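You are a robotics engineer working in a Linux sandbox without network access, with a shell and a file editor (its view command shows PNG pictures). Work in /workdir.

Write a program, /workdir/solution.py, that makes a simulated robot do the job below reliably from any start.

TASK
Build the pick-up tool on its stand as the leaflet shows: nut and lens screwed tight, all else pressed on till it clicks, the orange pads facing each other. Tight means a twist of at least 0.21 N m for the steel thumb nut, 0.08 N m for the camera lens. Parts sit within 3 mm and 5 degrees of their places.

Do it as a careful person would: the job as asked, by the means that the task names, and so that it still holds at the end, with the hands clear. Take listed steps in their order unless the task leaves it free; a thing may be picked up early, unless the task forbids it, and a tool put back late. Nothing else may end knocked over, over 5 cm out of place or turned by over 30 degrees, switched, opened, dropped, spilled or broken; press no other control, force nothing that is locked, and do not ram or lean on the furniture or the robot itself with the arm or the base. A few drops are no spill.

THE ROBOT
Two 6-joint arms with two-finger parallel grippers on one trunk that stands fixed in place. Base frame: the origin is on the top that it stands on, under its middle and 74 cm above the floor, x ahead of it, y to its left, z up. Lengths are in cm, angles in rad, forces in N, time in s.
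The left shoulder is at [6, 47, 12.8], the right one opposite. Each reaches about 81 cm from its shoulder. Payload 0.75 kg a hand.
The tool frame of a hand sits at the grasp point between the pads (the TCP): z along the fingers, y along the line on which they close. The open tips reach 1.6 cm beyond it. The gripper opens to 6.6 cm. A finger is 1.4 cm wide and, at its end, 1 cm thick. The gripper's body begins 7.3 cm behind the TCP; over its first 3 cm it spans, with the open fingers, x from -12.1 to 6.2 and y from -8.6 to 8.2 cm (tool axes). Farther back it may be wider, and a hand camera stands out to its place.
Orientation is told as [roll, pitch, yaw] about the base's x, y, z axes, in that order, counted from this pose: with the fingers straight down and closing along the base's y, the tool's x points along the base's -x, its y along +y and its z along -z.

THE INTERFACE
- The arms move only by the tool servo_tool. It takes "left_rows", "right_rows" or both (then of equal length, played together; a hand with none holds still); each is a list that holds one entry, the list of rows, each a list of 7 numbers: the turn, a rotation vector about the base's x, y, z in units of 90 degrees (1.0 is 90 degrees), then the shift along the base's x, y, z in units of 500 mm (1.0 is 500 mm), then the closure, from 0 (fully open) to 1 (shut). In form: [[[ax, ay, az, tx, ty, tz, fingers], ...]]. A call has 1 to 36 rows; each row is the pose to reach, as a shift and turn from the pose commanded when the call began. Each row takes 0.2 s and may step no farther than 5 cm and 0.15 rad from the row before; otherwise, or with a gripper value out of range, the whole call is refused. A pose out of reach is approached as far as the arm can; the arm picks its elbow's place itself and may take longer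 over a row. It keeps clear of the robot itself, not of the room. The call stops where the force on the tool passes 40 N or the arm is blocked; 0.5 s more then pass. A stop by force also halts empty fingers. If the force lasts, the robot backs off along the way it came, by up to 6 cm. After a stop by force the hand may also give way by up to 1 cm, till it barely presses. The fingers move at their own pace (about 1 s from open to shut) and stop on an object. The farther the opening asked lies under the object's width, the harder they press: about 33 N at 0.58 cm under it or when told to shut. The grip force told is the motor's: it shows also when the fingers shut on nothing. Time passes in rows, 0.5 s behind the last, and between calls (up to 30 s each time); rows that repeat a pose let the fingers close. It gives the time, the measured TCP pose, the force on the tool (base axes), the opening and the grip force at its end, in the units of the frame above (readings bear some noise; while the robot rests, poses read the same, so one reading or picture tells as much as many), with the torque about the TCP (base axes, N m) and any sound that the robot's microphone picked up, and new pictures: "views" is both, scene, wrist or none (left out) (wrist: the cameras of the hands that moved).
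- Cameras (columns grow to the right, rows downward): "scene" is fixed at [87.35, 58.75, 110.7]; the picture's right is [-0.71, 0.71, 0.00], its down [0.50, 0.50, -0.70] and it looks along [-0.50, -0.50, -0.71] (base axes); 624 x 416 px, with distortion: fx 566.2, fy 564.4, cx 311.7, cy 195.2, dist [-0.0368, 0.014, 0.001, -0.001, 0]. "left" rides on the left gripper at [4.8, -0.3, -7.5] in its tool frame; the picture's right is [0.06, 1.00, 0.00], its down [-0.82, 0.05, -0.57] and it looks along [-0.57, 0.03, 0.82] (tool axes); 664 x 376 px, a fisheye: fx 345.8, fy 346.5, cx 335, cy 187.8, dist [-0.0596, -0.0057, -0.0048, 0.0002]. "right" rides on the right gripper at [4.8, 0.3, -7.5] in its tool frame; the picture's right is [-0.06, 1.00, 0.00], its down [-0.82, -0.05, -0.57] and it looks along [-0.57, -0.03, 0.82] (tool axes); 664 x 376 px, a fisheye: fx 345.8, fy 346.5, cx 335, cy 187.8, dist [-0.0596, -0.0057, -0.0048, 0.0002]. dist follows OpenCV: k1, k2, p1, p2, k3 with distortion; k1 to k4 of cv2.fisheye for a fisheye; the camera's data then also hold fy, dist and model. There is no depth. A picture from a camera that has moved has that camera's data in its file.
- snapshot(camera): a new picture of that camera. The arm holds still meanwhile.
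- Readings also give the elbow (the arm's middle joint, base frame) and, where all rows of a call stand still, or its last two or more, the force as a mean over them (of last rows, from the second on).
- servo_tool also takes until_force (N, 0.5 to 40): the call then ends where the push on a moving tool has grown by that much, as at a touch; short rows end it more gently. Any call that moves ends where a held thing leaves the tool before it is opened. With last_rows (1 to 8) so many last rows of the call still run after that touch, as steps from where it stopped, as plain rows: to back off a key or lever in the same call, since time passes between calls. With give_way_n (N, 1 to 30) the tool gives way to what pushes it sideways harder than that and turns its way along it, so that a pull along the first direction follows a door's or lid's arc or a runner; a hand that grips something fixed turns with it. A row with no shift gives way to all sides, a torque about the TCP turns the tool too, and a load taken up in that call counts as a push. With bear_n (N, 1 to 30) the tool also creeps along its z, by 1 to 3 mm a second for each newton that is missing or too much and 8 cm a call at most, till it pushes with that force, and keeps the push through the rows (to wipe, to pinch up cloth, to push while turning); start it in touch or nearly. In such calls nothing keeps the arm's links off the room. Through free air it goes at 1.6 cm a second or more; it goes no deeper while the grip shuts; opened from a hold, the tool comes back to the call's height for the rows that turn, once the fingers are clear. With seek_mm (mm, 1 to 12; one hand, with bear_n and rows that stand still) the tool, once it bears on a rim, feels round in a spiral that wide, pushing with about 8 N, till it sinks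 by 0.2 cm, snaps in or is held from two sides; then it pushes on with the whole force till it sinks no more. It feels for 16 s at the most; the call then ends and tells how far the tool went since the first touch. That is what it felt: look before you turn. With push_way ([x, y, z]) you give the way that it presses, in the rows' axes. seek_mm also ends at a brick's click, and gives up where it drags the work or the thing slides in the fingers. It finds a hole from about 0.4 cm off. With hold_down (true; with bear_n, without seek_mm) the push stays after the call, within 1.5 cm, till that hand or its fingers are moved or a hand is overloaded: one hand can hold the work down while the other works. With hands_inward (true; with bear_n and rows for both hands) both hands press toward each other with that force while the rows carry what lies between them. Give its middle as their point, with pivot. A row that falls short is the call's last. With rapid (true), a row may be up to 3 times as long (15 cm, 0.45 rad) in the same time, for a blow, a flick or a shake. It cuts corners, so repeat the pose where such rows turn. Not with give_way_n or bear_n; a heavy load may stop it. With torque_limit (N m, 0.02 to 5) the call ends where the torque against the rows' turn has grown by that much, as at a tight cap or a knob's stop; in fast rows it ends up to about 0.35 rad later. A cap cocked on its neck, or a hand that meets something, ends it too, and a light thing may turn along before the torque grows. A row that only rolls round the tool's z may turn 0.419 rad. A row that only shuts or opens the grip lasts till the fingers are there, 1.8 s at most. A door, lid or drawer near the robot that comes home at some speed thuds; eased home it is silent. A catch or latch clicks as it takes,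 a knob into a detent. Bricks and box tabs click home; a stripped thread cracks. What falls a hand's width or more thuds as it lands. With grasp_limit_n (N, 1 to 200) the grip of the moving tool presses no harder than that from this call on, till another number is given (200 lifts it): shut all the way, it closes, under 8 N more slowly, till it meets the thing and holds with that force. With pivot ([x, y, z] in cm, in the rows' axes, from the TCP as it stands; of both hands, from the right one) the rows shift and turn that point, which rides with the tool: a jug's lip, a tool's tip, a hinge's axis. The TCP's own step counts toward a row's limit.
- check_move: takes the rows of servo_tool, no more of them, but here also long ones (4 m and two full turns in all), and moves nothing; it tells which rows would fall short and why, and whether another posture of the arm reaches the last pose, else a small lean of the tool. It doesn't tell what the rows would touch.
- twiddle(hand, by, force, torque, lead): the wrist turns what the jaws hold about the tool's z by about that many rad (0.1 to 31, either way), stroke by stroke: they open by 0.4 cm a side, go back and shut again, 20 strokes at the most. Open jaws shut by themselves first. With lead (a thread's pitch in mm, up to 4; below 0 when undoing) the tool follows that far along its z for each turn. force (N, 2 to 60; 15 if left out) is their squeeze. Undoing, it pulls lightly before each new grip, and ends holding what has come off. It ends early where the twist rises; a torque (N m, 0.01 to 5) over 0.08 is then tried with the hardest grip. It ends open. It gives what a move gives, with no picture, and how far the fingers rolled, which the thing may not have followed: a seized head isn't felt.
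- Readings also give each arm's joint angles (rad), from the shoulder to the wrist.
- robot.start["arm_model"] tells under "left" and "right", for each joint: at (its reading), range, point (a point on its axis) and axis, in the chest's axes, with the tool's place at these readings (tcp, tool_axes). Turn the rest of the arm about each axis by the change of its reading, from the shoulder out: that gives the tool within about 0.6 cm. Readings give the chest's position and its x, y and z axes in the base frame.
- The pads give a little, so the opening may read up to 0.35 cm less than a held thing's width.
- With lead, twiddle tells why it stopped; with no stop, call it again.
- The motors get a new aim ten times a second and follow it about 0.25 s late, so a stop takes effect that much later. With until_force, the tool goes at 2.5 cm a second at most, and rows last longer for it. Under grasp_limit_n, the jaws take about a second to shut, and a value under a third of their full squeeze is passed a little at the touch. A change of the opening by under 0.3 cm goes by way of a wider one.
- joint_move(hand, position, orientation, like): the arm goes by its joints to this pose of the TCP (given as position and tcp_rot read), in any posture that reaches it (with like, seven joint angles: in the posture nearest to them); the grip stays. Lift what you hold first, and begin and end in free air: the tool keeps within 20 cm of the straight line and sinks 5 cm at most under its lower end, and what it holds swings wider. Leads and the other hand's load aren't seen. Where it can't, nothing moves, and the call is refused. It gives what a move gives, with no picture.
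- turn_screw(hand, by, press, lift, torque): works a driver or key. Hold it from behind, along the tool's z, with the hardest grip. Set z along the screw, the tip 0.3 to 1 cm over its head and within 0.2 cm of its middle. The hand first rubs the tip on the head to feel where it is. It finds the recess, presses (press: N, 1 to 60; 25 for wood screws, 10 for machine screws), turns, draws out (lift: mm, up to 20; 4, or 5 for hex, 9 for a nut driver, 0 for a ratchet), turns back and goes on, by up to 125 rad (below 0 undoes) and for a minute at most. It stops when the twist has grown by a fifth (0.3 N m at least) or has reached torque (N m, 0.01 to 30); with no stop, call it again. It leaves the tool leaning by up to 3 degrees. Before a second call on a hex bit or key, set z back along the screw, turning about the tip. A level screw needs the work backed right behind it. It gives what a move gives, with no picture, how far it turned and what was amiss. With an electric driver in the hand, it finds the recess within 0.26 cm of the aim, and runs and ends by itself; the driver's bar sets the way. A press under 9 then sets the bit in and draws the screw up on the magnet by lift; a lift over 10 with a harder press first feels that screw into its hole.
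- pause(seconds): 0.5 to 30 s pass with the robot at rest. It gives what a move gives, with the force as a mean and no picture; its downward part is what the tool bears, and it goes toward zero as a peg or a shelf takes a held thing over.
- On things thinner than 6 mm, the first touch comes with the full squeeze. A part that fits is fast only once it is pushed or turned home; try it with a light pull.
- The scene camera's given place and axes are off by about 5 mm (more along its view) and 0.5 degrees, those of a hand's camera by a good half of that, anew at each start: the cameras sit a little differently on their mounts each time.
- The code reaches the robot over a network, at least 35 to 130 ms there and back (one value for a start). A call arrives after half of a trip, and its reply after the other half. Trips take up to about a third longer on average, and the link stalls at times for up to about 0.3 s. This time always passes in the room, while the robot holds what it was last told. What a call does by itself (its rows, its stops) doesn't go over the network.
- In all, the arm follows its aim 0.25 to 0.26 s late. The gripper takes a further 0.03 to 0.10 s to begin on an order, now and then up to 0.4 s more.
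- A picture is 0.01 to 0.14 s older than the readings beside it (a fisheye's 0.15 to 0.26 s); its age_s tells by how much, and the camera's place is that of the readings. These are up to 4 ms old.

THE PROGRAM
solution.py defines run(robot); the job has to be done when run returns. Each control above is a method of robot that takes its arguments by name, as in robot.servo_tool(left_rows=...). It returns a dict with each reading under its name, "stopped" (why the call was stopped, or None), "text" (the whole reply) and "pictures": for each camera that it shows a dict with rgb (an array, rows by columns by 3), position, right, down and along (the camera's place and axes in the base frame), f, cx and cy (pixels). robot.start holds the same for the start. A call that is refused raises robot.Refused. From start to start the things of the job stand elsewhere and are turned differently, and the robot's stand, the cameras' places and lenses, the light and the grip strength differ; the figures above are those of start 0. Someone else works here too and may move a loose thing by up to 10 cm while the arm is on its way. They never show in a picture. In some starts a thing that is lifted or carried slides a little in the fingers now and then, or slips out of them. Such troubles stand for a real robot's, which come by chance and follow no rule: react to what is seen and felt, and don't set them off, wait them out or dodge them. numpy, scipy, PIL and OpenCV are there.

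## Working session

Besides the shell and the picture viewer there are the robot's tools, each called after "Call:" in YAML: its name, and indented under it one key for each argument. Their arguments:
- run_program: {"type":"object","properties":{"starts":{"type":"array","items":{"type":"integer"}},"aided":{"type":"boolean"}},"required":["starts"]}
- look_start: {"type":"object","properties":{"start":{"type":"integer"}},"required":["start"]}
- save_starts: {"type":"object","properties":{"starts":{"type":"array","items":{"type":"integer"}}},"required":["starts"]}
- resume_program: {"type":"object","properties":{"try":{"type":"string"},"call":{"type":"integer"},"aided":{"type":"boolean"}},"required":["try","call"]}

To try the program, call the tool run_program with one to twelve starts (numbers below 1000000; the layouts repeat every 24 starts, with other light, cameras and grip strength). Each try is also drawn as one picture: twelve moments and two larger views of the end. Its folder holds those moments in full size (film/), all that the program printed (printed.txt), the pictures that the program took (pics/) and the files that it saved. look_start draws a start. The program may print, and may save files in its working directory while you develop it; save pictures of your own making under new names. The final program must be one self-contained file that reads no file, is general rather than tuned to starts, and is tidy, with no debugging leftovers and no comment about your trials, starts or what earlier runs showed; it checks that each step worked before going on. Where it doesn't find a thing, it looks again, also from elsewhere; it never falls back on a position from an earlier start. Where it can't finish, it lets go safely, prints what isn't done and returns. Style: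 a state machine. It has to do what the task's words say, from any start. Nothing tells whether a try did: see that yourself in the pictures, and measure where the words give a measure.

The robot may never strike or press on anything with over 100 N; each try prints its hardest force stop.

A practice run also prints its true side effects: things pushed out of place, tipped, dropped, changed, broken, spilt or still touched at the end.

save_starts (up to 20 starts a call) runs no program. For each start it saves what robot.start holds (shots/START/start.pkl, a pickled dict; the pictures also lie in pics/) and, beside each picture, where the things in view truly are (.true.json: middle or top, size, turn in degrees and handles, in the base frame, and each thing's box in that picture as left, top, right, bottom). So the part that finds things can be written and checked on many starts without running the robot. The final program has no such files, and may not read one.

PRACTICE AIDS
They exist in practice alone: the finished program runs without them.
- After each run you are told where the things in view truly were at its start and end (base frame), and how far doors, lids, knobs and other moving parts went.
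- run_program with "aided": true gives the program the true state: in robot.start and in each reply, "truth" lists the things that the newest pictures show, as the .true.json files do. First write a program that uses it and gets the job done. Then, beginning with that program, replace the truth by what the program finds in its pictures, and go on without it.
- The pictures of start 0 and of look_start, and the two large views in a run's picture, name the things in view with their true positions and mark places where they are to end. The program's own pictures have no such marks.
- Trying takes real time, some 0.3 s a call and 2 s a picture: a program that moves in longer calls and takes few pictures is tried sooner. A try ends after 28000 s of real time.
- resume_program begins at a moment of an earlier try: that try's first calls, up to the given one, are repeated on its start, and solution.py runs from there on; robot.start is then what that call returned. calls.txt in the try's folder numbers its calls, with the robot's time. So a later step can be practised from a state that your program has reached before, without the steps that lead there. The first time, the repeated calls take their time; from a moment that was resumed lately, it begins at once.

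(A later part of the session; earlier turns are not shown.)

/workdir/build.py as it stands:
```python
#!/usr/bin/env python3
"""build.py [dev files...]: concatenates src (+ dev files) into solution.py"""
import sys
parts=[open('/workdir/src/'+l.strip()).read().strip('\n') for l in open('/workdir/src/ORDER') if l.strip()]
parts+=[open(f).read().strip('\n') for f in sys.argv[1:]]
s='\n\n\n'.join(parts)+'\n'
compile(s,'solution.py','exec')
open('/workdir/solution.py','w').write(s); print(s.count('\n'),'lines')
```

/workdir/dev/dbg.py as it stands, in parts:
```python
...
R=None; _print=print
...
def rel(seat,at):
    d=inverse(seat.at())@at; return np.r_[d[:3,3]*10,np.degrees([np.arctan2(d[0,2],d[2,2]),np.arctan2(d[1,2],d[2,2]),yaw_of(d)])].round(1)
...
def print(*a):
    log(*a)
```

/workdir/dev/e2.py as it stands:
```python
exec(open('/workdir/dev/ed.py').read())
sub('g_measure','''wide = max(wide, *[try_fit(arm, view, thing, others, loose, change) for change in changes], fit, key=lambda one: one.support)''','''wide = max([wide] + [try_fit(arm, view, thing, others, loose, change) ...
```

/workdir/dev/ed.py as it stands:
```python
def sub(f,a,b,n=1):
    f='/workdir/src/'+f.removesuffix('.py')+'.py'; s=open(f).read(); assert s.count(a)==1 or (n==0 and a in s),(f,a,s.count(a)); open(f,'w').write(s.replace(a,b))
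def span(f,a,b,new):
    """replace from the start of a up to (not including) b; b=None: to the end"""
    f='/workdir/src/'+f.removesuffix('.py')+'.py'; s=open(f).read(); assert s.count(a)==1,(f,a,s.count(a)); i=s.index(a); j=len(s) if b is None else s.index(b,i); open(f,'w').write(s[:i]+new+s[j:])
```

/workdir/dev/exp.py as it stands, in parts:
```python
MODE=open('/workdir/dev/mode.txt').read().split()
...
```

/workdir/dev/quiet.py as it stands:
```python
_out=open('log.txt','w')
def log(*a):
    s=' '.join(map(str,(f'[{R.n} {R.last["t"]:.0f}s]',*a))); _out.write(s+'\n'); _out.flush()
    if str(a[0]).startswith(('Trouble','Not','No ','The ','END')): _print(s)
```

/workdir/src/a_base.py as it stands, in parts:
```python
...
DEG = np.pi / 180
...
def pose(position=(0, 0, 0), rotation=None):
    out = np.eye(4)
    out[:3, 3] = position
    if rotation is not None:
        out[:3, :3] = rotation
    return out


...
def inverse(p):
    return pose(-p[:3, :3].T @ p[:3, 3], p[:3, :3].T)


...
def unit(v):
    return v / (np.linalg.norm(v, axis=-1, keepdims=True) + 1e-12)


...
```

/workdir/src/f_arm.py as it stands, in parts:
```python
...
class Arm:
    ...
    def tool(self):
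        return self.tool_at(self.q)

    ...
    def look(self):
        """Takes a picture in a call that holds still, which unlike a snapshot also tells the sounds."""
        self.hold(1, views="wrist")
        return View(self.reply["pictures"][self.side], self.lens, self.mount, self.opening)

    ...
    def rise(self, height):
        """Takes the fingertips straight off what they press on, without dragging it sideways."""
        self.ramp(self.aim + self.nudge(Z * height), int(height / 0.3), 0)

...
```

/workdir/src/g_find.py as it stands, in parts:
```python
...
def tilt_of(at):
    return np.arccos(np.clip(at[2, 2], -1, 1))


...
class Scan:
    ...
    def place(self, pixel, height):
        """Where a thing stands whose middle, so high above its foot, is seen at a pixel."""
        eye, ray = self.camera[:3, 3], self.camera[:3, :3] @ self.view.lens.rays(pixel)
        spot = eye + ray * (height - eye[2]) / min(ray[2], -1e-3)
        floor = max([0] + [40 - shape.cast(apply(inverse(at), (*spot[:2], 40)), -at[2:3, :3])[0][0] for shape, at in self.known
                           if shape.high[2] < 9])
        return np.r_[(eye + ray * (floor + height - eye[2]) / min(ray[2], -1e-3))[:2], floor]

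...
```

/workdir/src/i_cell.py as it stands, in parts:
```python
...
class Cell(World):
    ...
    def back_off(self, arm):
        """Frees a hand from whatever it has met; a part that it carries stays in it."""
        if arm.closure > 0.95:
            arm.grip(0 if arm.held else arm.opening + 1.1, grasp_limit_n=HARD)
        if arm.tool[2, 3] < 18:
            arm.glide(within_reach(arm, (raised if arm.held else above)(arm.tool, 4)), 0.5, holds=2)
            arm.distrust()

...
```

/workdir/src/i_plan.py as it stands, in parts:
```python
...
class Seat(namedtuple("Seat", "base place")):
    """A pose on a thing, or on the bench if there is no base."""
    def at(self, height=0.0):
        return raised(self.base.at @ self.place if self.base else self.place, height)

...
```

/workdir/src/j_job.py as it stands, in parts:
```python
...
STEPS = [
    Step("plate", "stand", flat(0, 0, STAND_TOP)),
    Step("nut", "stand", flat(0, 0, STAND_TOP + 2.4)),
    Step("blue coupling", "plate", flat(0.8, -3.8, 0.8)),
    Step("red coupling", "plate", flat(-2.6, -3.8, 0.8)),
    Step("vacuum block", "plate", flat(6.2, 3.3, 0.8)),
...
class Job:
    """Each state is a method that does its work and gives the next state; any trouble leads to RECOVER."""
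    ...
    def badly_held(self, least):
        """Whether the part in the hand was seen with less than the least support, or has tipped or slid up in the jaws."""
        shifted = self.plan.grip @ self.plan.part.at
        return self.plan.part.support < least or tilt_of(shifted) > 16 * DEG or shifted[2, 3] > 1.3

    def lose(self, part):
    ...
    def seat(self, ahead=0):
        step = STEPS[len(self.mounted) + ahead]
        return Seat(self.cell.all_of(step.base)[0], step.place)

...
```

Call:
resume_program:
  try: "053_start252"
  call: 829
  aided: true

```text
start 252: the program ran to its end; ended at 1193 s after 5 calls; force stops 0; side effects: none; picture: runs/054_start252/film.png
truly, at the start (base frame, cm): adapter plate middle [13.7, 24.5, 1.2], turned -83.0 degrees; steel thumb nut middle [20.5, -25.5, 1.0], turned -59.0 degrees; red air coupling middle [33.6, -25.5, 1.3], turned -28.0 degrees; blue air coupling middle [22.4, -36.8, 1.3], turned 152.0 degrees; black camera middle [25.2, 37.8, 2.5], turned -19.0 degrees; camera lens middle [20.0, -8.9, 1.8], turned -90.0 degrees; ring light middle [27.0, 23.9, 0.8], turned -147.0 degrees; white diffuser middle [31.0, -17.8, 0.6], turned -20.0 degrees; gripper body middle [4.7, -23.2, 2.0], turned -175.0 degrees; vacuum block middle [27.3, -43.3, 3.1], turned -27.0 degrees; gripper finger middle [28.8, -7.5, 2.2], turned -61.0 degrees; suction cup middle [25.0, -25.0, 1.0], turned 86.0 degrees; gripper finger middle [7.4, -28.1, 2.2], turned -138.0 degrees; suction cup middle [4.5, -15.1, 1.0], turned 125.0 degrees; finger rest middle [14.2, -31.0, 0.7], turned -90.0 degrees; leaflet middle [51.9, -15.3, 13.3], turned -88.0 degrees
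truly, at the end (base frame, cm): adapter plate middle [12.8, -6.0, 5.5], turned -90.0 degrees; red air coupling middle [33.6, -25.5, 1.3], turned -28.0 degrees; black camera middle [12.3, -2.3, 8.1], turned -11.0 degrees; camera lens middle [20.0, -8.9, 1.8], turned -90.0 degrees; ring light middle [27.0, 23.9, 0.8], turned -147.0 degrees; white diffuser middle [31.0, -17.8, 0.6], turned -20.0 degrees; gripper body middle [4.7, -23.2, 2.0], turned -175.0 degrees; vacuum block middle [27.3, -43.3, 3.1], turned -27.0 degrees; suction cup middle [13.2, -21.9, 0.8], turned 84.0 degrees; gripper finger middle [10.9, -13.9, 7.3], turned 90.0 degrees; suction cup middle [16.1, -13.9, 6.1], turned -94.0 degrees; finger rest middle [14.2, -31.0, 0.7], turned -90.0 degrees; leaflet middle [51.9, -15.3, 13.3], turned -88.0 degrees
start pos [15.49  8.39 15.29] F [1.9 0.3 3. ] w 0.03 snaps 0 pops 0
    {'name': 'black camera', 'centre': [12.3, -2.3, 8.1], 'yaw': -11.0, 'tilt': 12, 'foot_top_z': [5.2, 11.1]}
    {'name': 'camera lens', 'centre': [20.0, -8.9, 1.8], 'yaw': -90.0, 'tilt': 0, 'foot_top_z': [0.0, 3.6]}
    {'name': 'ring light', 'centre': [27.0, 23.9, 0.8], 'yaw': -147.0, 'tilt': 0, 'foot_top_z': [0.0, 1.6]}
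hard pos [15.49  8.43 15.23] F [ 0.6 -0.6  2.7] w 0.03 snaps 0 pops 0
    {'name': 'black camera', 'centre': [12.3, -2.3, 8.1], 'yaw': -11.0, 'tilt': 12, 'foot_top_z': [5.2, 11.1]}
    {'name': 'camera lens', 'centre': [20.0, -8.9, 1.8], 'yaw': -90.0, 'tilt': 0, 'foot_top_z': [0.0, 3.6]}
    {'name': 'ring light', 'centre': [27.0, 23.9, 0.8], 'yaw': -147.0, 'tilt': 0, 'foot_top_z': [0.0, 1.6]}
glide:4 pos [15.45  8.59 18.39] F [ 1.8 -0.8 -5.8] w 0.03 snaps 0 pops 0
    {'name': 'black camera', 'centre': [12.3, -2.3, 8.1], 'yaw': -11.0, 'tilt': 12, 'foot_top_z': [5.2, 11.1]}
    {'name': 'camera lens', 'centre': [20.0, -8.9, 1.8], 'yaw': -90.0, 'tilt': 0, 'foot_top_z': [0.0, 3.6]}
    {'name': 'ring light', 'centre': [27.0, 23.9, 0.8], 'yaw': -147.0, 'tilt': 0, 'foot_top_z': [0.0, 1.6]}
```

```bash
cd /workdir && sed -n 80,120p dev/dbg.py; cat dev/wrap.py; cat > dev/exp2.py <<'EOF'
STEPS[:]=[s for s in STEPS if s.kind in('plate','nut','camera','lens','ring light')]
_n=int(open('/workdir/dev/count.txt').read()); open('/workdir/dev/count.txt','w').write(str(_n+1))
PLANS=eval(open('/workdir/dev/mode.txt').read()); MODE,OFFS=PLANS[_n%len(PLANS)]; OFFS=list(OFFS)
def tru(tag,arm):
    arm.look()
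    print(tag,f'sn{arm.snaps} pop{arm.pops}',' | '.join(f"{t['name'].split()[-1]} {t['centre']} t{t['tilt']}" for t in R.truth if t['name'] in('ring light','black camera')),np.round(arm.reply[arm.side+'_wrist_force']))
_ins=Cell.insert
def ins(s,arm,seat):
    if arm.held.kind!='ring light': return _ins(s,arm,seat)
    part=arm.held
    while OFFS:
        f,l=OFFS.pop(0); rel_=inverse(seat.at())@arm.tool
        off=-unit(rel_[:3,0]*(1,1,0))*f+unit(rel_[:3,1]*(1,1,0))*l
        try: _ins(s,arm,Seat(seat.base,seat.place@pose(off)))
        except Trouble:
            print(MODE,f,l,'MISS',rel(seat,arm.tool@part.at)); tru('  caught',arm); raise
        print(MODE,f,l,'in',rel(seat,arm.tool@part.at))
        if arm.snaps>SN[0]: return
        tru('  on',arm); s.back_off(arm); s.bring(arm,seat)
    _ins(s,arm,seat); print('final in',rel(seat,arm.tool@part.at))
Cell.insert=ins
SN=[0]
_bring=Job.bring
def bring(s): r=_bring(s); SN[0]=s.snaps; return r
Job.bring=bring
_back=Cell.back_off
def back(s,arm):
    ring=arm.held and arm.held.kind=='ring light'
    if ring and MODE=='rise': arm.rise(2.0); tru('  risen',arm)
    _back(s,arm)
    if ring: tru('  off',arm)
Cell.back_off=back
EOF
echo 0 > dev/count.txt
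echo "[('old',[(-.13,0),(-.19,0),(-.26,0)]),('rise',[(-.13,0),(-.19,0),(-.26,0)])]" > dev/mode.txt
python3 - <<'EOF'
exec(open('/workdir/dev/ed.py').read())
sub('j_job','''        """Whether the part in the hand was seen with less than the least support, or has tipped or slid up in the jaws."""
        shifted = self.plan.grip @ self.plan.part.at
        return self.plan.part.support < least or tilt_of(shifted) > 16 * DEG or shifted[2, 3] > 1.3
''','''        """Whether the part in the hand was seen with less than the least support, or has shifted too far in the jaws."""
        part = self.plan.part
        shift = self.plan.grip @ part.at
        return part.support < least or tilt_of(shift) > 16 * DEG or part.kind == "finger" and shift[2, 3] > 1.3
''')
EOF
python3 build.py dev/wrap.py dev/dbg.py dev/quiet.py dev/exp2.py
```

```text
    global R
    R=Logged(robot); R.nread=0; rec=R._rec
    def _rec(name,kw,r):
        rec(name,kw,r)
        if time.time()-R.t0>4300: raise TooLong()
        if 'left_position' in r:
            R.nread=R.n; R.last=r
            if r.get('heard') or r['stopped'] or 'out of reach' in r['text']: log('  !',r.get('heard') or '',(r['stopped'] or notes(r)[:160]*(not r.get('heard'))).replace('; the commanded pose is now the measured one',''))
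    R._rec=_rec
    if robot.start['t']>0:
        run_,n=open('/workdir/dev/resume.txt').read().split(); job=load_state(run_,int(n)); c=job.cell; R.n=R.nread=int(n)
        for o in c.arms+[c]: o.robot=R
        for t in c.things+c.fixtures: t.shape=SHAPES[t.kind]
        for a in c.arms: a.take(robot.start)
        for a in c.arms:
            if np.abs(a.aim-a.q).max()>.045: a.sag=np.array([0,-.02,.005,0,-.015,0]); a.lead=np.zeros(6); a.reset_aim(); a.hold(2); a.free=True
        job.run(State.CHOOSE)
    else:
        try: Job(R).run()
        except TooLong: log('END cut short')
    log('END real',round(time.time()-R.t0))
def print(*a):
    log(*a)
import pickle, time, sys, traceback
np.set_printoptions(precision=2,suppress=True,linewidth=170)
class Logged:
    def __init__(s,robot,n=0):
        s.Refused=robot.Refused; s._r=robot; s.start=robot.start; s.n=n; s.f=open('calls.pkl','wb'); s.truth={}; s.last=robot.start; s._rec('start',{},robot.start); s.t0=time.time()
    def _rec(s,name,kw,r):
        import os; os.makedirs('snaps',exist_ok=True); q=dict(r); q['pictures']={}
        for h,p in (r.get('pictures') or {}).items():
            cv2.imwrite(f'snaps/{s.n}_{h}.png',np.ascontiguousarray(p['rgb'][...,::-1]),[cv2.IMWRITE_PNG_COMPRESSION,1]); q['pictures'][h]={**p,'rgb':f'snaps/{s.n}_{h}.png'}
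        pickle.dump((s.n,name,kw,q),s.f); s.f.flush()
        if r.get('truth') and r.get('pictures'): s.truth=r['truth']
    def __getattr__(s,name):
        def call(**kw):
            s.n+=1
            r=getattr(s._r,name)(**kw); s._rec(name,kw,r)
            if 'left_position' in r: s.last=r
            return r
        return call
def notes(r): return ' | '.join(l for l in r['text'].split('\n') if not l.startswith(('t:','left_','right_','chest','left joints allow','right joints allow')))
KIND={'adapter plate':'plate','steel thumb nut':'nut','red air coupling':'red coupling','blue air coupling':'blue coupling','black camera':'camera','camera lens':'lens','ring light':'ring light','white diffuser':'diffuser','gripper body':'gripper body','vacuum block':'vacuum block','gripper finger':'finger','suction cup':'cup','finger rest':'rest'}
def true_pose(t):
    return flat(t['centre'][0],t['centre'][1],t['foot_top_z'][0],t['yaw']*DEG)@flat(-0.15*(t['name']=='gripper finger'),0)
def truth_list(tr):
    if isinstance(tr,dict): tr=tr.get('things') or [t for v in tr.values() if isinstance(v,list) for t in v]
    return [t for t in tr if t['name'] in KIND]
def register():
    import types
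    m=types.ModuleType('<run_path>'); m.__dict__.update(globals()); sys.modules['<run_path>']=m
def load_state(run,n):
    import glob
    register(); return pickle.load(open(glob.glob(f'/workdir/runs/{run}*/state{n}.pkl')[0],'rb'))
2688 lines
```

Call:
run_program:
  starts: [252,228,253,254]
  aided: true

```text
start 252: the program ran to its end; ended at 996 s after 649 calls; force stops 0; side effects: none; picture: runs/055_start252/film.png
truly, at the start (base frame, cm): adapter plate middle [13.7, 24.5, 1.2], turned -83.0 degrees; steel thumb nut middle [20.5, -25.5, 1.0], turned -59.0 degrees; red air coupling middle [33.6, -25.5, 1.3], turned -28.0 degrees; blue air coupling middle [22.4, -36.8, 1.3], turned 152.0 degrees; black camera middle [25.2, 37.8, 2.5], turned -19.0 degrees; camera lens middle [20.0, -8.9, 1.8], turned -90.0 degrees; ring light middle [27.0, 23.9, 0.8], turned -147.0 degrees; white diffuser middle [31.0, -17.8, 0.6], turned -20.0 degrees; gripper body middle [4.7, -23.2, 2.0], turned -175.0 degrees; vacuum block middle [27.3, -43.3, 3.1], turned -27.0 degrees; gripper finger middle [28.8, -7.5, 2.2], turned -61.0 degrees; suction cup middle [25.0, -25.0, 1.0], turned 86.0 degrees; gripper finger middle [7.4, -28.1, 2.2], turned -138.0 degrees; suction cup middle [4.5, -15.1, 1.0], turned 125.0 degrees; finger rest middle [14.2, -31.0, 0.7], turned -90.0 degrees; leaflet middle [51.9, -15.3, 13.3], turned -88.0 degrees
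truly, at the end (base frame, cm): adapter plate middle [12.8, -6.0, 5.5], turned -90.0 degrees; steel thumb nut middle [12.7, -6.0, 7.6], turned -157.0 degrees; red air coupling middle [33.6, -25.5, 1.3], turned -28.0 degrees; blue air coupling middle [22.4, -36.8, 1.3], turned 152.0 degrees; camera lens middle [12.7, 0.6, 11.3], turned -87.0 degrees; ring light middle [12.7, 0.6, 12.3], turned 165.0 degrees; white diffuser middle [31.0, -17.8, 0.6], turned -20.0 degrees; gripper body middle [4.7, -23.2, 2.0], turned -175.0 degrees; vacuum block middle [27.3, -43.3, 3.1], turned -27.0 degrees; gripper finger middle [28.8, -7.5, 2.2], turned -61.0 degrees; suction cup middle [25.0, -25.0, 1.0], turned 86.0 degrees; gripper finger middle [7.4, -28.1, 2.2], turned -138.0 degrees; suction cup middle [4.5, -15.1, 1.0], turned 125.0 degrees; finger rest middle [14.2, -31.0, 0.7], turned -90.0 degrees; leaflet middle [51.9, -15.3, 13.3], turned -88.0 degrees
[289 477s] Trouble: the lens is not where it was.
[311 512s] Trouble: the lens is not where it was.
[480 757s] Trouble: the ring light does not go in.
[509 792s] Trouble: the ring light does not go in.
[539 827s] Trouble: the ring light does not go in.
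[649 996s] The tool is built.
[649 996s] END real 1589

start 228: the program ran to its end; ended at 1276 s after 904 calls; force stops 0; side effects: none; picture: runs/055_start228/film.png
truly, at the start (base frame, cm): adapter plate middle [13.7, 24.5, 1.2], turned -83.0 degrees; steel thumb nut middle [20.5, -25.5, 1.0], turned -59.0 degrees; red air coupling middle [33.6, -25.5, 1.3], turned -28.0 degrees; blue air coupling middle [22.4, -36.8, 1.3], turned 152.0 degrees; black camera middle [25.2, 37.8, 2.5], turned -19.0 degrees; camera lens middle [20.0, -8.9, 1.8], turned -90.0 degrees; ring light middle [27.0, 23.9, 0.8], turned -147.0 degrees; white diffuser middle [31.0, -17.8, 0.6], turned -20.0 degrees; gripper body middle [4.7, -23.2, 2.0], turned -175.0 degrees; vacuum block middle [27.3, -43.3, 3.1], turned -27.0 degrees; gripper finger middle [28.8, -7.5, 2.2], turned -61.0 degrees; suction cup middle [25.0, -25.0, 1.0], turned 86.0 degrees; gripper finger middle [7.4, -28.1, 2.2], turned -138.0 degrees; suction cup middle [4.5, -15.1, 1.0], turned 125.0 degrees; finger rest middle [14.2, -31.0, 0.7], turned -90.0 degrees; leaflet middle [51.9, -15.3, 13.3], turned -88.0 degrees
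truly, at the end (base frame, cm): adapter plate middle [12.8, -6.0, 5.5], turned -90.0 degrees; steel thumb nut middle [12.7, -6.0, 7.6], turned -130.0 degrees; red air coupling middle [33.6, -25.5, 1.3], turned -28.0 degrees; blue air coupling middle [22.4, -36.8, 1.3], turned 152.0 degrees; black camera middle [12.8, 0.8, 8.2], turned 76.0 degrees; camera lens middle [12.8, 0.8, 11.9], turned -102.0 degrees; ring light middle [12.8, 0.8, 13.0], turned -164.0 degrees; white diffuser middle [31.0, -17.8, 0.6], turned -20.0 degrees; gripper body middle [4.7, -23.2, 2.0], turned -175.0 degrees; vacuum block middle [27.3, -43.3, 3.1], turned -27.0 degrees; gripper finger middle [28.8, -7.5, 2.2], turned -61.0 degrees; suction cup middle [25.0, -25.0, 1.0], turned 86.0 degrees; gripper finger middle [7.4, -28.1, 2.2], turned -138.0 degrees; suction cup middle [4.5, -15.1, 1.0], turned 125.0 degrees; finger rest middle [14.2, -31.0, 0.7], turned -90.0 degrees; leaflet middle [51.9, -15.3, 13.3], turned -88.0 degrees
[447 687s] Trouble: the ring light does not go in.
[548 806s] Trouble: the ring light does not sit in its place.
[608 880s] Trouble: the ring light does not sit in its place.
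[706 1000s] Trouble: the ring light does not sit in its place.
[790 1099s] Trouble: the ring light does not sit in its place.
[902 1266s] Not found: ring light
[904 1276s] Not mounted: ring light
[904 1276s] END real 2057

start 253: the program ran to its end; ended at 1068 s after 700 calls; force stops 0; side effects: none; picture: runs/055_start253/film.png
truly, at the start (base frame, cm): adapter plate middle [26.9, -19.2, 1.2], turned 84.0 degrees; steel thumb nut middle [-1.6, 8.3, 1.0], turned 48.0 degrees; red air coupling middle [27.6, 16.0, 1.3], turned -167.0 degrees; blue air coupling middle [27.9, 10.7, 1.3], turned -73.0 degrees; black camera middle [14.6, -19.5, 2.5], turned -111.0 degrees; camera lens middle [10.6, -33.1, 1.8], turned -30.0 degrees; ring light middle [9.3, -11.0, 0.8], turned 162.0 degrees; white diffuser middle [5.2, -22.7, 0.6], turned -77.0 degrees; gripper body middle [8.1, 5.6, 2.0], turned -136.0 degrees; vacuum block middle [9.1, 19.8, 3.1], turned -70.0 degrees; gripper finger middle [18.3, 31.6, 2.7], turned 156.0 degrees; suction cup middle [0.8, 27.5, 1.0], turned -76.0 degrees; gripper finger middle [8.6, 28.5, 2.2], turned 62.0 degrees; suction cup middle [29.4, 25.7, 1.0], turned -58.0 degrees; finger rest middle [16.7, 30.0, 0.7], turned 90.0 degrees
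truly, at the end (base frame, cm): adapter plate middle [17.4, 6.0, 5.5], turned 90.0 degrees; steel thumb nut middle [17.3, 6.0, 7.6], turned -53.0 degrees; red air coupling middle [27.6, 16.0, 1.3], turned -167.0 degrees; blue air coupling middle [27.9, 10.7, 1.3], turned -73.0 degrees; black camera middle [17.3, -0.6, 7.9], turned -91.0 degrees; camera lens middle [17.3, -1.2, 11.6], turned -89.0 degrees; ring light middle [17.3, -1.4, 13.0], turned 105.0 degrees; white diffuser middle [5.2, -22.7, 0.6], turned -77.0 degrees; gripper body middle [8.1, 5.6, 2.0], turned -136.0 degrees; vacuum block middle [9.1, 19.8, 3.1], turned -70.0 degrees; gripper finger middle [18.3, 31.6, 2.7], turned 156.0 degrees; suction cup middle [0.8, 27.5, 1.0], turned -76.0 degrees; gripper finger middle [8.6, 28.5, 2.2], turned 62.0 degrees; suction cup middle [29.4, 25.7, 1.0], turned -58.0 degrees; finger rest middle [16.7, 30.0, 0.7], turned 90.0 degrees
[511 808s] Trouble: the ring light does not go in.
[582 891s] Trouble: the ring light does not sit in its place.
[698 1061s] Not found: ring light
[700 1068s] Not mounted: ring light
[700 1068s] Not all the mounted parts are clicked in.
[700 1068s] END real 1745

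start 254: the program ran to its end; ended at 974 s after 636 calls; force stops 0; side effects: none; picture: runs/055_start254/film.png
truly, at the start (base frame, cm): adapter plate middle [8.2, 23.1, 1.2], turned -118.0 degrees; steel thumb nut middle [23.1, -2.0, 1.0], turned -126.0 degrees; red air coupling middle [-2.3, -13.3, 1.3], turned -45.0 degrees; blue air coupling middle [26.0, -28.9, 1.3], turned 158.0 degrees; black camera middle [33.4, 9.3, 2.5], turned 120.0 degrees; camera lens middle [23.8, 11.7, 1.8], turned 179.0 degrees; ring light middle [32.0, 18.1, 0.8], turned 47.0 degrees; white diffuser middle [23.0, 22.5, 0.6], turned -178.0 degrees; gripper body middle [29.4, -22.2, 2.0], turned -175.0 degrees; vacuum block middle [31.2, -5.1, 3.1], turned 113.0 degrees; gripper finger middle [32.7, -15.9, 2.2], turned 31.0 degrees; suction cup middle [26.0, 3.8, 1.0], turned 129.0 degrees; gripper finger middle [5.8, -14.9, 2.2], turned 18.0 degrees; suction cup middle [22.7, -6.8, 1.0], turned 106.0 degrees; leaflet middle [50.4, -4.9, 13.3], turned -93.0 degrees; finger rest middle [14.2, -26.0, 0.7], turned -90.0 degrees
truly, at the end (base frame, cm): adapter plate middle [12.7, -1.1, 5.5], turned -90.0 degrees; steel thumb nut middle [12.7, -1.0, 7.6], turned -180.0 degrees; red air coupling middle [-2.3, -13.3, 1.3], turned -45.0 degrees; blue air coupling middle [26.0, -28.9, 1.3], turned 158.0 degrees; black camera middle [12.7, 5.5, 7.9], turned -90.0 degrees; camera lens middle [12.7, 6.1, 11.6], turned -154.0 degrees; ring light middle [12.7, 6.3, 13.0], turned 92.0 degrees; white diffuser middle [23.0, 22.5, 0.6], turned -178.0 degrees; gripper body middle [29.4, -22.2, 2.0], turned -175.0 degrees; vacuum block middle [31.2, -5.1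, 3.1], turned 113.0 degrees; gripper finger middle [32.7, -15.9, 2.2], turned 31.0 degrees; suction cup middle [26.0, 3.8, 1.0], turned 129.0 degrees; gripper finger middle [5.8, -14.9, 2.2], turned 18.0 degrees; suction cup middle [22.7, -6.8, 1.0], turned 106.0 degrees; finger rest middle [14.2, -26.0, 0.7], turned -90.0 degrees; leaflet middle [50.4, -4.9, 13.3], turned -93.0 degrees
[264 441s] Trouble: the lens is not where it was.
[462 721s] Trouble: the ring light does not go in.
[522 797s] Trouble: the ring light does not sit in its place.
[634 968s] Not found: ring light
[636 974s] Not mounted: ring light
[636 974s] Not all the mounted parts are clicked in.
[636 974s] END real 1553
```

```bash
cd /workdir; for r in runs/055_*; do echo == $r; awk '/ring light \[/{f=1} f' $r/log.txt | grep -v " see \| merit" | cut -c1-200 | head -70; done
```

```text
== runs/055_start228
[413 641s] == state409 real 1032s ring light [27. 24.] l c7.1 w5.78 -14/0>-16/0 (4s)
[444 684s]   ! pop 
[445 684s]  sink True  31.1/39 28.6/23 26.6/7 24.2/7 21.7/9 19.8/9 18.9/6 17.2/5 15.0/5 14.5/5 11.1/9 10.7/9 8.4/9 8.0/9 7.4/10 2.9/9 0.6/8 xy [ 0.6 -0.6]
[446 685s] rise -0.13 0 MISS [ 0.5 -0.3  6.7 -7.7  2.4  0.4]
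[447 687s]   caught sn2 pop1 camera [12.8, 0.5, 7.6] t0 | light [12.7, 0.5, 13.0] t8 [-2.  7.  4.]
[447 687s] Trouble: the ring light does not go in.
[449 690s]   risen sn2 pop1 camera [12.8, 0.6, 7.9] t0 | light [12.7, 0.6, 13.3] t8 [ 1. -8. -5.]
[452 694s]   off sn2 pop1 camera [13.0, 0.5, 11.4] t1 | light [12.9, 0.5, 16.9] t8 [-0. -0. -7.]
[477 722s]  sink True  30.9/23 29.8/18 25.5/21 23.4/5 23.3/8 20.5/6 18.2/3 18.0/2 16.5/34 16.1/36 15.7/39 13.7/21 12.9/18 10.1/10 9.2/13 5.6/9 4.0/4 3.3/12 1.4/17 0.3/25 xy [ 1.6 -1.8]
[478 723s]  inserted None [ 0.4 -0.8  9.8  4.5 -4.8 -0.1] grip 4.6
[478 723s] rise -0.19 0 in [-1.5 -0.3  9.8  4.5 -4.8 -0.1]
[479 724s]   on sn2 pop1 camera [12.2, 0.9, 8.2] t5 | light [12.6, 0.6, 13.3] t6 [-1.  4.  5.]
[481 727s]   risen sn2 pop1 camera [12.3, 1.1, 8.5] t5 | light [12.6, 0.8, 13.5] t6 [  3. -16.  -1.]
[484 732s]   off sn2 pop1 camera [12.2, 1.2, 12.0] t6 | light [12.5, 0.8, 17.1] t7 [ 1. -1. -8.]
[510 760s]  sink True  30.6/20 30.1/17 28.2/7 26.7/8 22.3/12 19.7/10 18.4/3 18.5/8 15.0/3 14.5/6 14.5/3 14.1/11 12.3/7 11.4/15 10.9/20 8.3/20 6.4/12 6.0/11 2.1/9 1.1/7 -0.2/11 xy [-0.4 -1.1]
[511 761s]  inserted None [-0.  -1.1 -4.3 -0.2  0.8  0.2] grip 3.6
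[511 761s] rise -0.26 0 in [-2.6 -0.4 -4.3 -0.2  0.8  0.2]
[512 762s]   on sn2 pop1 camera [12.5, 0.5, 8.2] t3 | light [12.7, 0.6, 13.3] t3 [-0.  3.  5.]
[514 765s]   risen sn2 pop1 camera [12.5, 0.7, 8.4] t3 | light [12.7, 0.9, 13.5] t3 [  2. -12.  -3.]
[517 769s]   off sn2 pop1 camera [12.4, 1.0, 12.2] t2 | light [12.6, 1.1, 17.3] t2 [ 1. -2. -7.]
[542 796s]  sink True  27.9/2 27.3/7 25.7/5 24.1/6 21.8/6 19.9/4 19.2/5 15.7/6 15.0/11 13.2/13 12.5/4 11.7/10 11.2/14 8.2/8 6.5/10 5.2/15 3.1/8 3.1/9 2.1/19 0.1/9 xy [ 0.7 -0.6]
[543 797s]  inserted None [ 0.9 -0.6 -3.6 -1.2  0.6 -0.2] grip 5.1
[543 797s] final in [ 0.9 -0.6 -3.6 -1.2  0.6 -0.2]
[548 806s] Trouble: the ring light does not sit in its place.
[548 806s] CHECK ring light SEARCH sup0.64 [ 0.9  4.6  3.5 -0.3 12.2 -0.1] true [12.8, 1.2] z11.2 yaw-151.0 tilt13
[548 806s] == state548 real 1362s RESEAT (0s)
[548 806s] == state548 real 1362s RESEAT (0s)
[548 806s] == state548 real 1363s RESEAT (0s)
[548 806s] == state548 real 1363s RESEAT (0s)
[552 806s] == state548 real 1367s ring light [13.  1.] l c7.1 w5.78 -1/0>-16/0 (4s)
[587 851s]  sink True  31.0/23 28.4/3 25.7/5 21.6/22 20.0/8 19.9/4 17.0/2 15.8/3 14.6/6 13.6/4 12.3/8 12.0/16 12.0/16 9.6/18 8.6/15 6.7/14 6.2/14 3.3/12 0.8/13 -1.1/11 xy [ 0.7 -0.8]
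[588 851s]  inserted None [ 1.3 -0.6  7.9 -0.4 -0.3  0.3] grip 4.1
[588 851s] final in [ 1.3 -0.6  7.9 -0.4 -0.3  0.3]
[593 859s] CHECK ring light PRESS sup0.75 [ 2.1 -0.7  4.8 -0.   0.   0.3] true [12.9, 0.5] z12.3 yaw-165.0 tilt0
[602 872s]   ! snap 
[602 872s]  sink True SNAP 11.7/19 10.9/13 9.0/7 8.9/7 8.7/7 8.7/6 8.0/8 6.7/9 xy [ 0.9 -0.3]
[608 880s] Trouble: the ring light does not sit in its place.
[608 880s] CHECK ring light SEARCH sup0.74 [ 1.7 -0.9  4.7  0.1  0.1  0.3] true [12.9, 0.4] z12.1 yaw-165.0 tilt0
[614 886s] == state608 real 1502s ring light [13.  0.] r c7.0 w5.78 -0/0>-1/0 (9s)
[617 892s]  reset_aim
[653 934s]  sink True  31.8/42 30.1/27 27.0/7 23.6/9 23.9/1 21.7/6 18.2/2 17.8/5 16.8/10 13.8/12 12.8/6 10.8/3 10.0/4 9.7/4 9.4/6 8.2/5 4.5/11 4.0/12 3.9/12 1.2/11 1.0/12 -3.0/14 xy [-0.2  1.4]
[654 935s]  inserted None [-0.3  1.4  5.9 -0.1  0.2 -0.3] grip 3.6
[654 935s] final in [-0.3  1.4  5.9 -0.1  0.2 -0.3]
[657 940s] CHECK ring light PRESS sup0.67 [-0.1  1.4  5.5  0.1  0.  -0.3] true [12.8, 0.7] z12.1 yaw-165.0 tilt0
[669 954s]  sink False  16.2/7 11.9/2 9.4/5 7.4/11 7.1/11 5.5/3 5.5/4 5.5/3 5.4/3 5.4/3 5.4/4 xy [0.3 0.2]
[677 964s]  press 21  9.4/4 9.4/3 9.4/5 9.4/4 9.3/4 9.3/4 9.3/5 9.3/6 9.5/8 xy [0.6 0.5]
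[681 969s] CHECK ring light PRESS sup0.70 [-0.6  1.1  5.3 -0.4 -0.3 -0.3] true [12.8, 0.7] z12.1 yaw-165.0 tilt0
[692 982s]  sink False  14.6/14 10.8/13 9.8/4 8.9/11 5.6/9 5.6/8 5.6/8 5.6/7 5.4/6 5.4/6 xy [-0.5  0.3]
[700 992s]  press 21  9.4/6 9.5/7 9.4/9 9.4/9 9.4/9 9.2/10 9.2/11 9.2/12 9.4/11 xy [-0.4  1. ]
[706 1000s] Trouble: the ring light does not sit in its place.
[706 1000s] CHECK ring light SEARCH sup0.75 [-0.8  3.4  5.8 -0.1 -0.3 -0.3] true [12.8, 0.9] z12.1 yaw-165.0 tilt0
[710 1000s] == state706 real 1709s ring light [13.  1.] r c7.0 w5.78 -1/1>-1/1 (4s)
[742 1038s]  sink False  29.6/22 29.7/23 27.2/17 24.2/4 24.1/9 20.0/4 17.1/10 16.8/9 13.9/0 13.2/5 11.8/3 9.7/11 9.4/6 9.3/4 9.3/4 9.2/4 9.1/4 xy [-0.2  0.4]
[743 1039s]  inserted None [-0.2  0.3  5.4  0.5 -1.1  0.2] grip 3.3
[743 1039s] final in [-0.2  0.3  5.4  0.5 -1.1  0.2]
[746 1044s] CHECK ring light PRESS sup0.43 [ 0.  -0.  -0.  -0.  -0.   0.2] true [12.8, 0.6] z12.1 yaw-165.0 tilt0
[756 1057s]  sink False  13.3/11 12.4/10 12.3/7 12.3/7 12.3/4 12.2/5 12.1/4 12.1/2 12.1/3 xy [ 0.2 -0.3]
[764 1066s]  press 21  16.1/3 16.0/2 15.9/2 15.8/2 15.7/2 15.6/2 15.4/4 15.3/4 15.7/4 xy [0.4 0.1]
[768 1072s] CHECK ring light PRESS sup0.43 [ 0.  -0.   0.  -0.  -0.   0.2] true [12.8, 0.8] z12.1 yaw-164.0 tilt1
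[778 1085s]  sink False  16.0/22 15.3/21 12.2/8 12.1/17 12.1/10 12.1/9 12.1/9 12.0/9 12.0/9 xy [-0.9  0.3]
[786 1094s]  press 21  16.0/9 15.9/8 15.8/10 15.7/9 15.7/9 15.9/9 15.7/11 15.6/12 16.1/9 xy [-0.8  0.4]
[790 1099s] Trouble: the ring light does not sit in its place.
[790 1099s] CHECK ring light SEARCH sup0.42 [ 0.  -0.   0.   0.  -0.   0.2] true [12.8, 0.8] z12.1 yaw-164.0 tilt1
[794 1103s]  hints ring1.21(13,1,12.8,t1)
[902 1266s]  hints ring0.86(4,3,0.0,t0)
[902 1266s] Not found: ring light
[904 1276s] Not mounted: ring light
[904 1276s] END real 2057
== runs/055_start252
[445 710s] == state441 real 1103s ring light [27. 24.] l c7.0 w5.78 46/-0>-0/0 (4s)
[478 754s]   ! pop 
[478 754s]  sink True  31.8/27 30.0/21 27.5/14 24.7/13 23.5/9 20.7/6 20.3/13 17.5/12 15.6/9 14.7/2 13.9/1 11.6/1 11.0/2 7.9/3 6.9/3 3.7/4 3.0/4 -0.8/3 xy [ 0.3 -0. ]
[479 755s] old -0.13 0 MISS [ 0.5  0.6  8.1 -7.7 -7.2 -0.5]
[480 757s]   caught sn2 pop1 camera [12.7, 0.6, 7.6] t0 | light [12.6, 0.6, 13.2] t11 [-2.  6.  2.]
[480 757s] Trouble: the ring light does not go in.
[483 761s]   off sn2 pop1 camera [12.9, 0.6, 11.1] t2 | light [12.8, 0.7, 16.7] t11 [ 1. -1. -8.]
[507 789s]  sink True  30.4/26 28.1/14 25.8/7 25.0/9 23.4/8 19.0/6 18.9/4 17.9/4 17.7/7 17.4/7 16.1/8 15.8/11 11.0/9 10.9/10 9.6/13 8.2/23 3.8/21 1.5/16 0.3/13 xy [ 1.2 -0.5]
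[508 790s] old -0.19 0 MISS [ 2.3  2.1  9.9  4.3 -0.8  0.4]
[509 792s]   caught sn2 pop1 camera [11.9, 0.7, 8.0] t12 | light [13.0, 0.7, 13.4] t4 [ 2. -4.  5.]
[509 792s] Trouble: the ring light does not go in.
[512 796s]   off sn2 pop1 camera [12.0, 0.6, 11.6] t11 | light [12.9, 0.6, 17.0] t4 [ 1. -1. -8.]
[537 824s]  sink True  32.2/25 26.9/40 26.7/6 25.4/9 23.2/11 22.5/5 19.2/8 18.2/8 17.0/1 16.8/8 14.7/13 14.6/18 13.4/19 10.1/17 8.9/22 7.1/20 4.9/19 3.0/17 1.6/12 0.4/12 xy [-0.6 -1.1]
[538 825s] old -0.26 0 MISS [-1.5 -1.9 11.8 -2.9  4.8  0.2]
[539 827s]   caught sn2 pop1 camera [11.7, 0.0, 8.3] t9 | light [12.3, 0.5, 13.6] t6 [-1.  3.  5.]
[539 827s] Trouble: the ring light does not go in.
[542 832s]   off sn2 pop1 camera [11.9, 0.4, 11.9] t4 | light [12.2, 0.7, 17.4] t5 [ 1. -1. -9.]
[565 858s]  sink True  29.9/24 26.0/15 25.8/14 22.8/8 21.7/10 20.1/3 17.2/7 16.1/10 12.6/7 11.8/5 11.4/7 10.4/11 8.8/6 8.8/7 8.1/14 5.7/6 4.9/13 -0.5/18 xy [ 0.2 -1.8]
[566 859s]  inserted None [ 0.9 -1.5  3.6  0.9  0.2  0. ] grip 2.8
[566 859s] final in [ 0.9 -1.5  3.6  0.9  0.2  0. ]
[569 865s] CHECK ring light PRESS sup0.68 [ 1.1  0.6  2.2  0.1  0.7 -0. ] true [12.8, 0.6] z11.9 yaw165.0 tilt1
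[579 880s]  sink False  11.9/27 9.3/26 7.4/2 7.3/11 7.2/7 7.1/8 7.1/8 7.1/8 7.0/7 xy [ 0.2 -0.7]
[582 883s]   ! snap 
[583 884s]  press 21 SNAP 11.0/7 11.0/6 8.3/7 7.0/5 7.0/3 xy [ 0.1 -0.3]
[587 890s] CHECK ring light SEARCH sup0.70 [ 0.5  0.7 -0.9  0.1  0.2 -0. ] true [12.8, 0.6] z11.5 yaw165.0 tilt0
[587 890s] == state587 real 1445s RESEAT (0s)
[591 895s] RESEAT 6 camera [13.  0.] r c11.2 w4.02 180/-48>180/-48
[607 926s]  sink False  3.5/0 3.6/2 3.5/2 3.5/3 3.4/3 3.3/4 2.7/8 2.7/8 2.7/8 xy [-0.5  0.7]
[609 931s]  reseated False
[609 931s] == state609 real 1504s RESEAT (0s)
[611 931s] RESEAT 9 camera [13.  0.] r c11.0 w4.02 180/-48>180/-48
[627 956s]  sink False  3.5/0 3.5/0 3.5/1 3.5/1 3.3/2 3.2/2 3.2/2 3.1/3 3.1/3 xy [-0.1  0.3]
[629 961s]  reseated False
[629 961s] == state629 real 1549s RESEAT (0s)
[631 961s] RESEAT 14 camera [13.  0.] r c11.2 w4.02 179/-48>179/-48
[645 984s]   ! snap 
[645 984s]  sink True SNAP 3.5/0 3.5/0 3.5/0 3.2/1 3.2/1 3.1/1 2.6/6 xy [0.1 0.6]
[647 988s]  reseated True
[647 988s] == state647 real 1582s PARK (0s)
[649 996s] The tool is built.
[649 996s] END real 1589
== runs/055_start253
[450 731s] == state444 real 1190s ring light [  9. -11.] r c7.7 w5.78 90/0>30/-0 (11s)
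[453 736s]  reset_aim
[485 777s]  sink True  30.6/20 28.5/12 27.1/8 25.1/5 19.9/17 19.8/7 17.4/6 15.4/1 15.4/1 14.0/3 12.5/4 11.0/4 10.0/4 8.1/3 7.6/3 4.9/2 3.8/8 0.3/3 xy [0.1 0.3]
[486 778s]  inserted None [-0.2  1.2  6.2  0.4 -4.9  0.1] grip 5.9
[486 778s] rise -0.13 0 in [-0.2 -0.1  6.2  0.4 -4.9  0.1]
[487 780s]   on sn2 pop2 camera [17.3, -0.6, 7.6] t0 | light [17.3, -0.7, 12.9] t5 [-2. -4.  5.]
[488 781s]   ! pop 
[489 782s]   risen sn2 pop3 camera [17.3, -0.7, 7.8] t1 | light [17.2, -0.8, 13.2] t5 [ 2.  9. -3.]
[492 787s]   off sn2 pop3 camera [17.3, -0.6, 11.3] t2 | light [17.2, -0.8, 16.7] t4 [ 0.  0. -7.]
[509 806s]  sink False  29.5/6 27.4/8 22.3/16 19.4/12 17.9/8 17.7/8 16.4/18 16.3/21 16.3/20 16.1/19 16.1/18 16.1/17 xy [1.  1.4]
[510 807s] rise -0.19 0 MISS [-0.7 -0.3 12.3  1.4 -2.2 -0.1]
[511 808s]   caught sn2 pop3 camera [17.1, -0.4, 8.2] t3 | light [17.3, -0.6, 13.6] t3 [-1. -2.  4.]
[511 808s] Trouble: the ring light does not go in.
[513 811s]   risen sn2 pop3 camera [17.2, -0.6, 8.3] t2 | light [17.2, -0.8, 13.7] t2 [ 2. 10. -3.]
[516 816s]   off sn2 pop3 camera [17.1, -0.9, 11.8] t1 | light [17.2, -1.0, 17.2] t2 [ 2.  1. -8.]
[543 844s]  sink True  30.0/13 29.9/12 27.6/7 23.7/8 22.9/7 18.9/8 17.0/7 16.9/6 16.5/7 16.0/12 16.0/13 15.9/13 15.6/17 13.5/18 11.4/13 10.2/11 6.8/5 6.4/10 2.4/6 2.1/7 1.0/14 -2.7/9 xy [-0.8  0.5]
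[544 845s]  inserted None [-1.4  1.3 10.6 -0.5 -0.5  0.1] grip 4.1
[544 845s] rise -0.26 0 in [-1.4 -1.3 10.6 -0.5 -0.5  0.1]
[545 847s]   on sn2 pop3 camera [17.2, -0.5, 8.2] t0 | light [17.2, -0.5, 13.4] t1 [-2. -8.  2.]
[547 850s]   risen sn2 pop3 camera [17.1, -0.6, 8.4] t0 | light [17.1, -0.6, 13.6] t1 [ 2. 10. -4.]
[550 854s]   off sn2 pop3 camera [17.1, -0.6, 12.1] t0 | light [17.1, -0.6, 17.3] t1 [ 1.  2. -7.]
[576 882s]  sink True  29.4/16 26.6/16 26.4/13 25.6/5 21.1/7 20.3/10 20.0/12 16.7/0 14.7/0 13.9/4 13.4/11 13.4/11 12.2/5 9.7/4 9.3/17 6.1/14 5.2/19 4.4/20 2.2/20 1.5/22 -0.4/15 xy [-0.5  1.4]
[577 883s]  inserted None [-1.5 -0.6  9.9  1.1 -2.5  0. ] grip 5.9
[577 883s] final in [-1.5 -0.6  9.9  1.1 -2.5  0. ]
[582 891s] Trouble: the ring light does not sit in its place.
[582 891s] CHECK ring light SEARCH sup0.24 [-0. -0. -0.  0. -0.  0.] true [17.3, -1.4] z11.7 yaw105.0 tilt9
[586 896s]  hints ring1.08(17,-1,12.7,t3)
[658 1004s]  hints ring1.03(16,5,6.7,t180) ring0.81(15,-7,1.6,t180)
[698 1061s] Not found: ring light
[700 1068s] Not mounted: ring light
[700 1068s] Not all the mounted parts are clicked in.
[700 1068s] END real 1745
== runs/055_start254
[401 638s] == state397 real 1009s ring light [32. 18.] l c7.1 w5.78 -58/0>-14/0 (4s)
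[404 646s]  reset_aim
[434 685s]  sink True  28.9/55 26.8/33 25.3/18 23.0/10 19.7/10 19.5/6 17.8/5 14.9/6 14.9/6 12.5/5 10.7/7 8.9/8 7.8/13 4.1/11 3.7/11 0.4/10 xy [ 1.  -0.3]
[435 686s]  inserted None [ 0.9 -1.3  5.3 -0.3  0.9 -0. ] grip 2.3
[435 686s] old -0.13 0 in [ 0.3 -0.2  5.3 -0.3  0.9 -0. ]
[436 688s]   on sn2 pop1 camera [12.7, 5.5, 7.6] t0 | light [12.7, 5.5, 12.9] t1 [-0.  6.  1.]
[439 693s]   off sn2 pop1 camera [12.7, 5.5, 7.6] t0 | light [12.9, 5.4, 17.1] t1 [-0.  0. -6.]
[460 718s]  sink True  28.0/23 24.9/10 22.8/10 21.6/6 18.8/10 17.2/13 17.1/14 14.5/17 14.2/17 12.9/14 9.7/13 8.9/11 6.8/9 5.3/4 4.3/4 0.1/3 xy [-0.  -0.3]
[461 719s] old -0.19 0 MISS [ 0.3 -0.5  6.2 -3.4  5.1  0.4]
[462 721s]   caught sn2 pop1 camera [12.7, 5.5, 7.6] t0 | light [12.6, 5.5, 13.0] t6 [1. 7. 3.]
[462 721s] Trouble: the ring light does not go in.
[464 725s]   ! pop 
[465 726s]   off sn2 pop2 camera [12.6, 5.6, 11.1] t1 | light [12.5, 5.5, 16.5] t6 [ 1. -1. -7.]
[488 753s]  sink True  30.6/26 26.4/11 25.0/4 23.8/11 21.4/5 19.6/5 17.6/8 16.6/9 15.9/5 15.8/6 14.3/12 12.4/13 9.0/8 6.9/9 6.2/12 3.4/11 2.6/13 -0.8/14 xy [-0.9 -1. ]
[489 754s]  inserted None [-1.7  0.3 10.4  2.3 -0.9  0.1] grip 3.4
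[489 754s] old -0.26 0 in [-3.   2.5 10.4  2.3 -0.9  0.1]
[490 756s]   on sn2 pop2 camera [11.9, 5.3, 8.2] t3 | light [12.2, 5.5, 13.4] t3 [-2.  6.  4.]
[493 760s]   off sn2 pop2 camera [12.0, 5.3, 11.9] t3 | light [12.2, 5.5, 17.1] t2 [ 1. -0. -8.]
[516 787s]  sink True  31.5/14 29.0/15 27.0/10 24.2/2 23.0/1 19.6/2 18.1/4 15.9/5 14.9/4 13.4/6 13.4/7 12.2/9 11.4/8 9.7/17 6.4/15 3.6/10 2.3/14 -0.4/9 xy [ 0.1 -0.9]
[517 788s]  inserted None [-0.3 -2.   9.5  0.3  0.8  0.3] grip 3.5
[517 788s] final in [-0.3 -2.   9.5  0.3  0.8  0.3]
[522 797s] Trouble: the ring light does not sit in its place.
[522 797s] CHECK ring light SEARCH sup0.22 [-0.  -0.  -0.  -0.   0.   0.3] true [12.7, 6.3] z11.8 yaw92.0 tilt8
[526 802s]  hints ring1.13(12,6,12.7,t2)
[530 806s]  hints ring1.04(10,6,6.8,t179)
[560 852s]  reset_aim
[562 854s]  hints ring1.04(10,6,6.8,t179)
[634 968s] Not found: ring light
[636 974s] Not mounted: ring light
[636 974s] Not all the mounted parts are clicked in.
[636 974s] END real 1553
```

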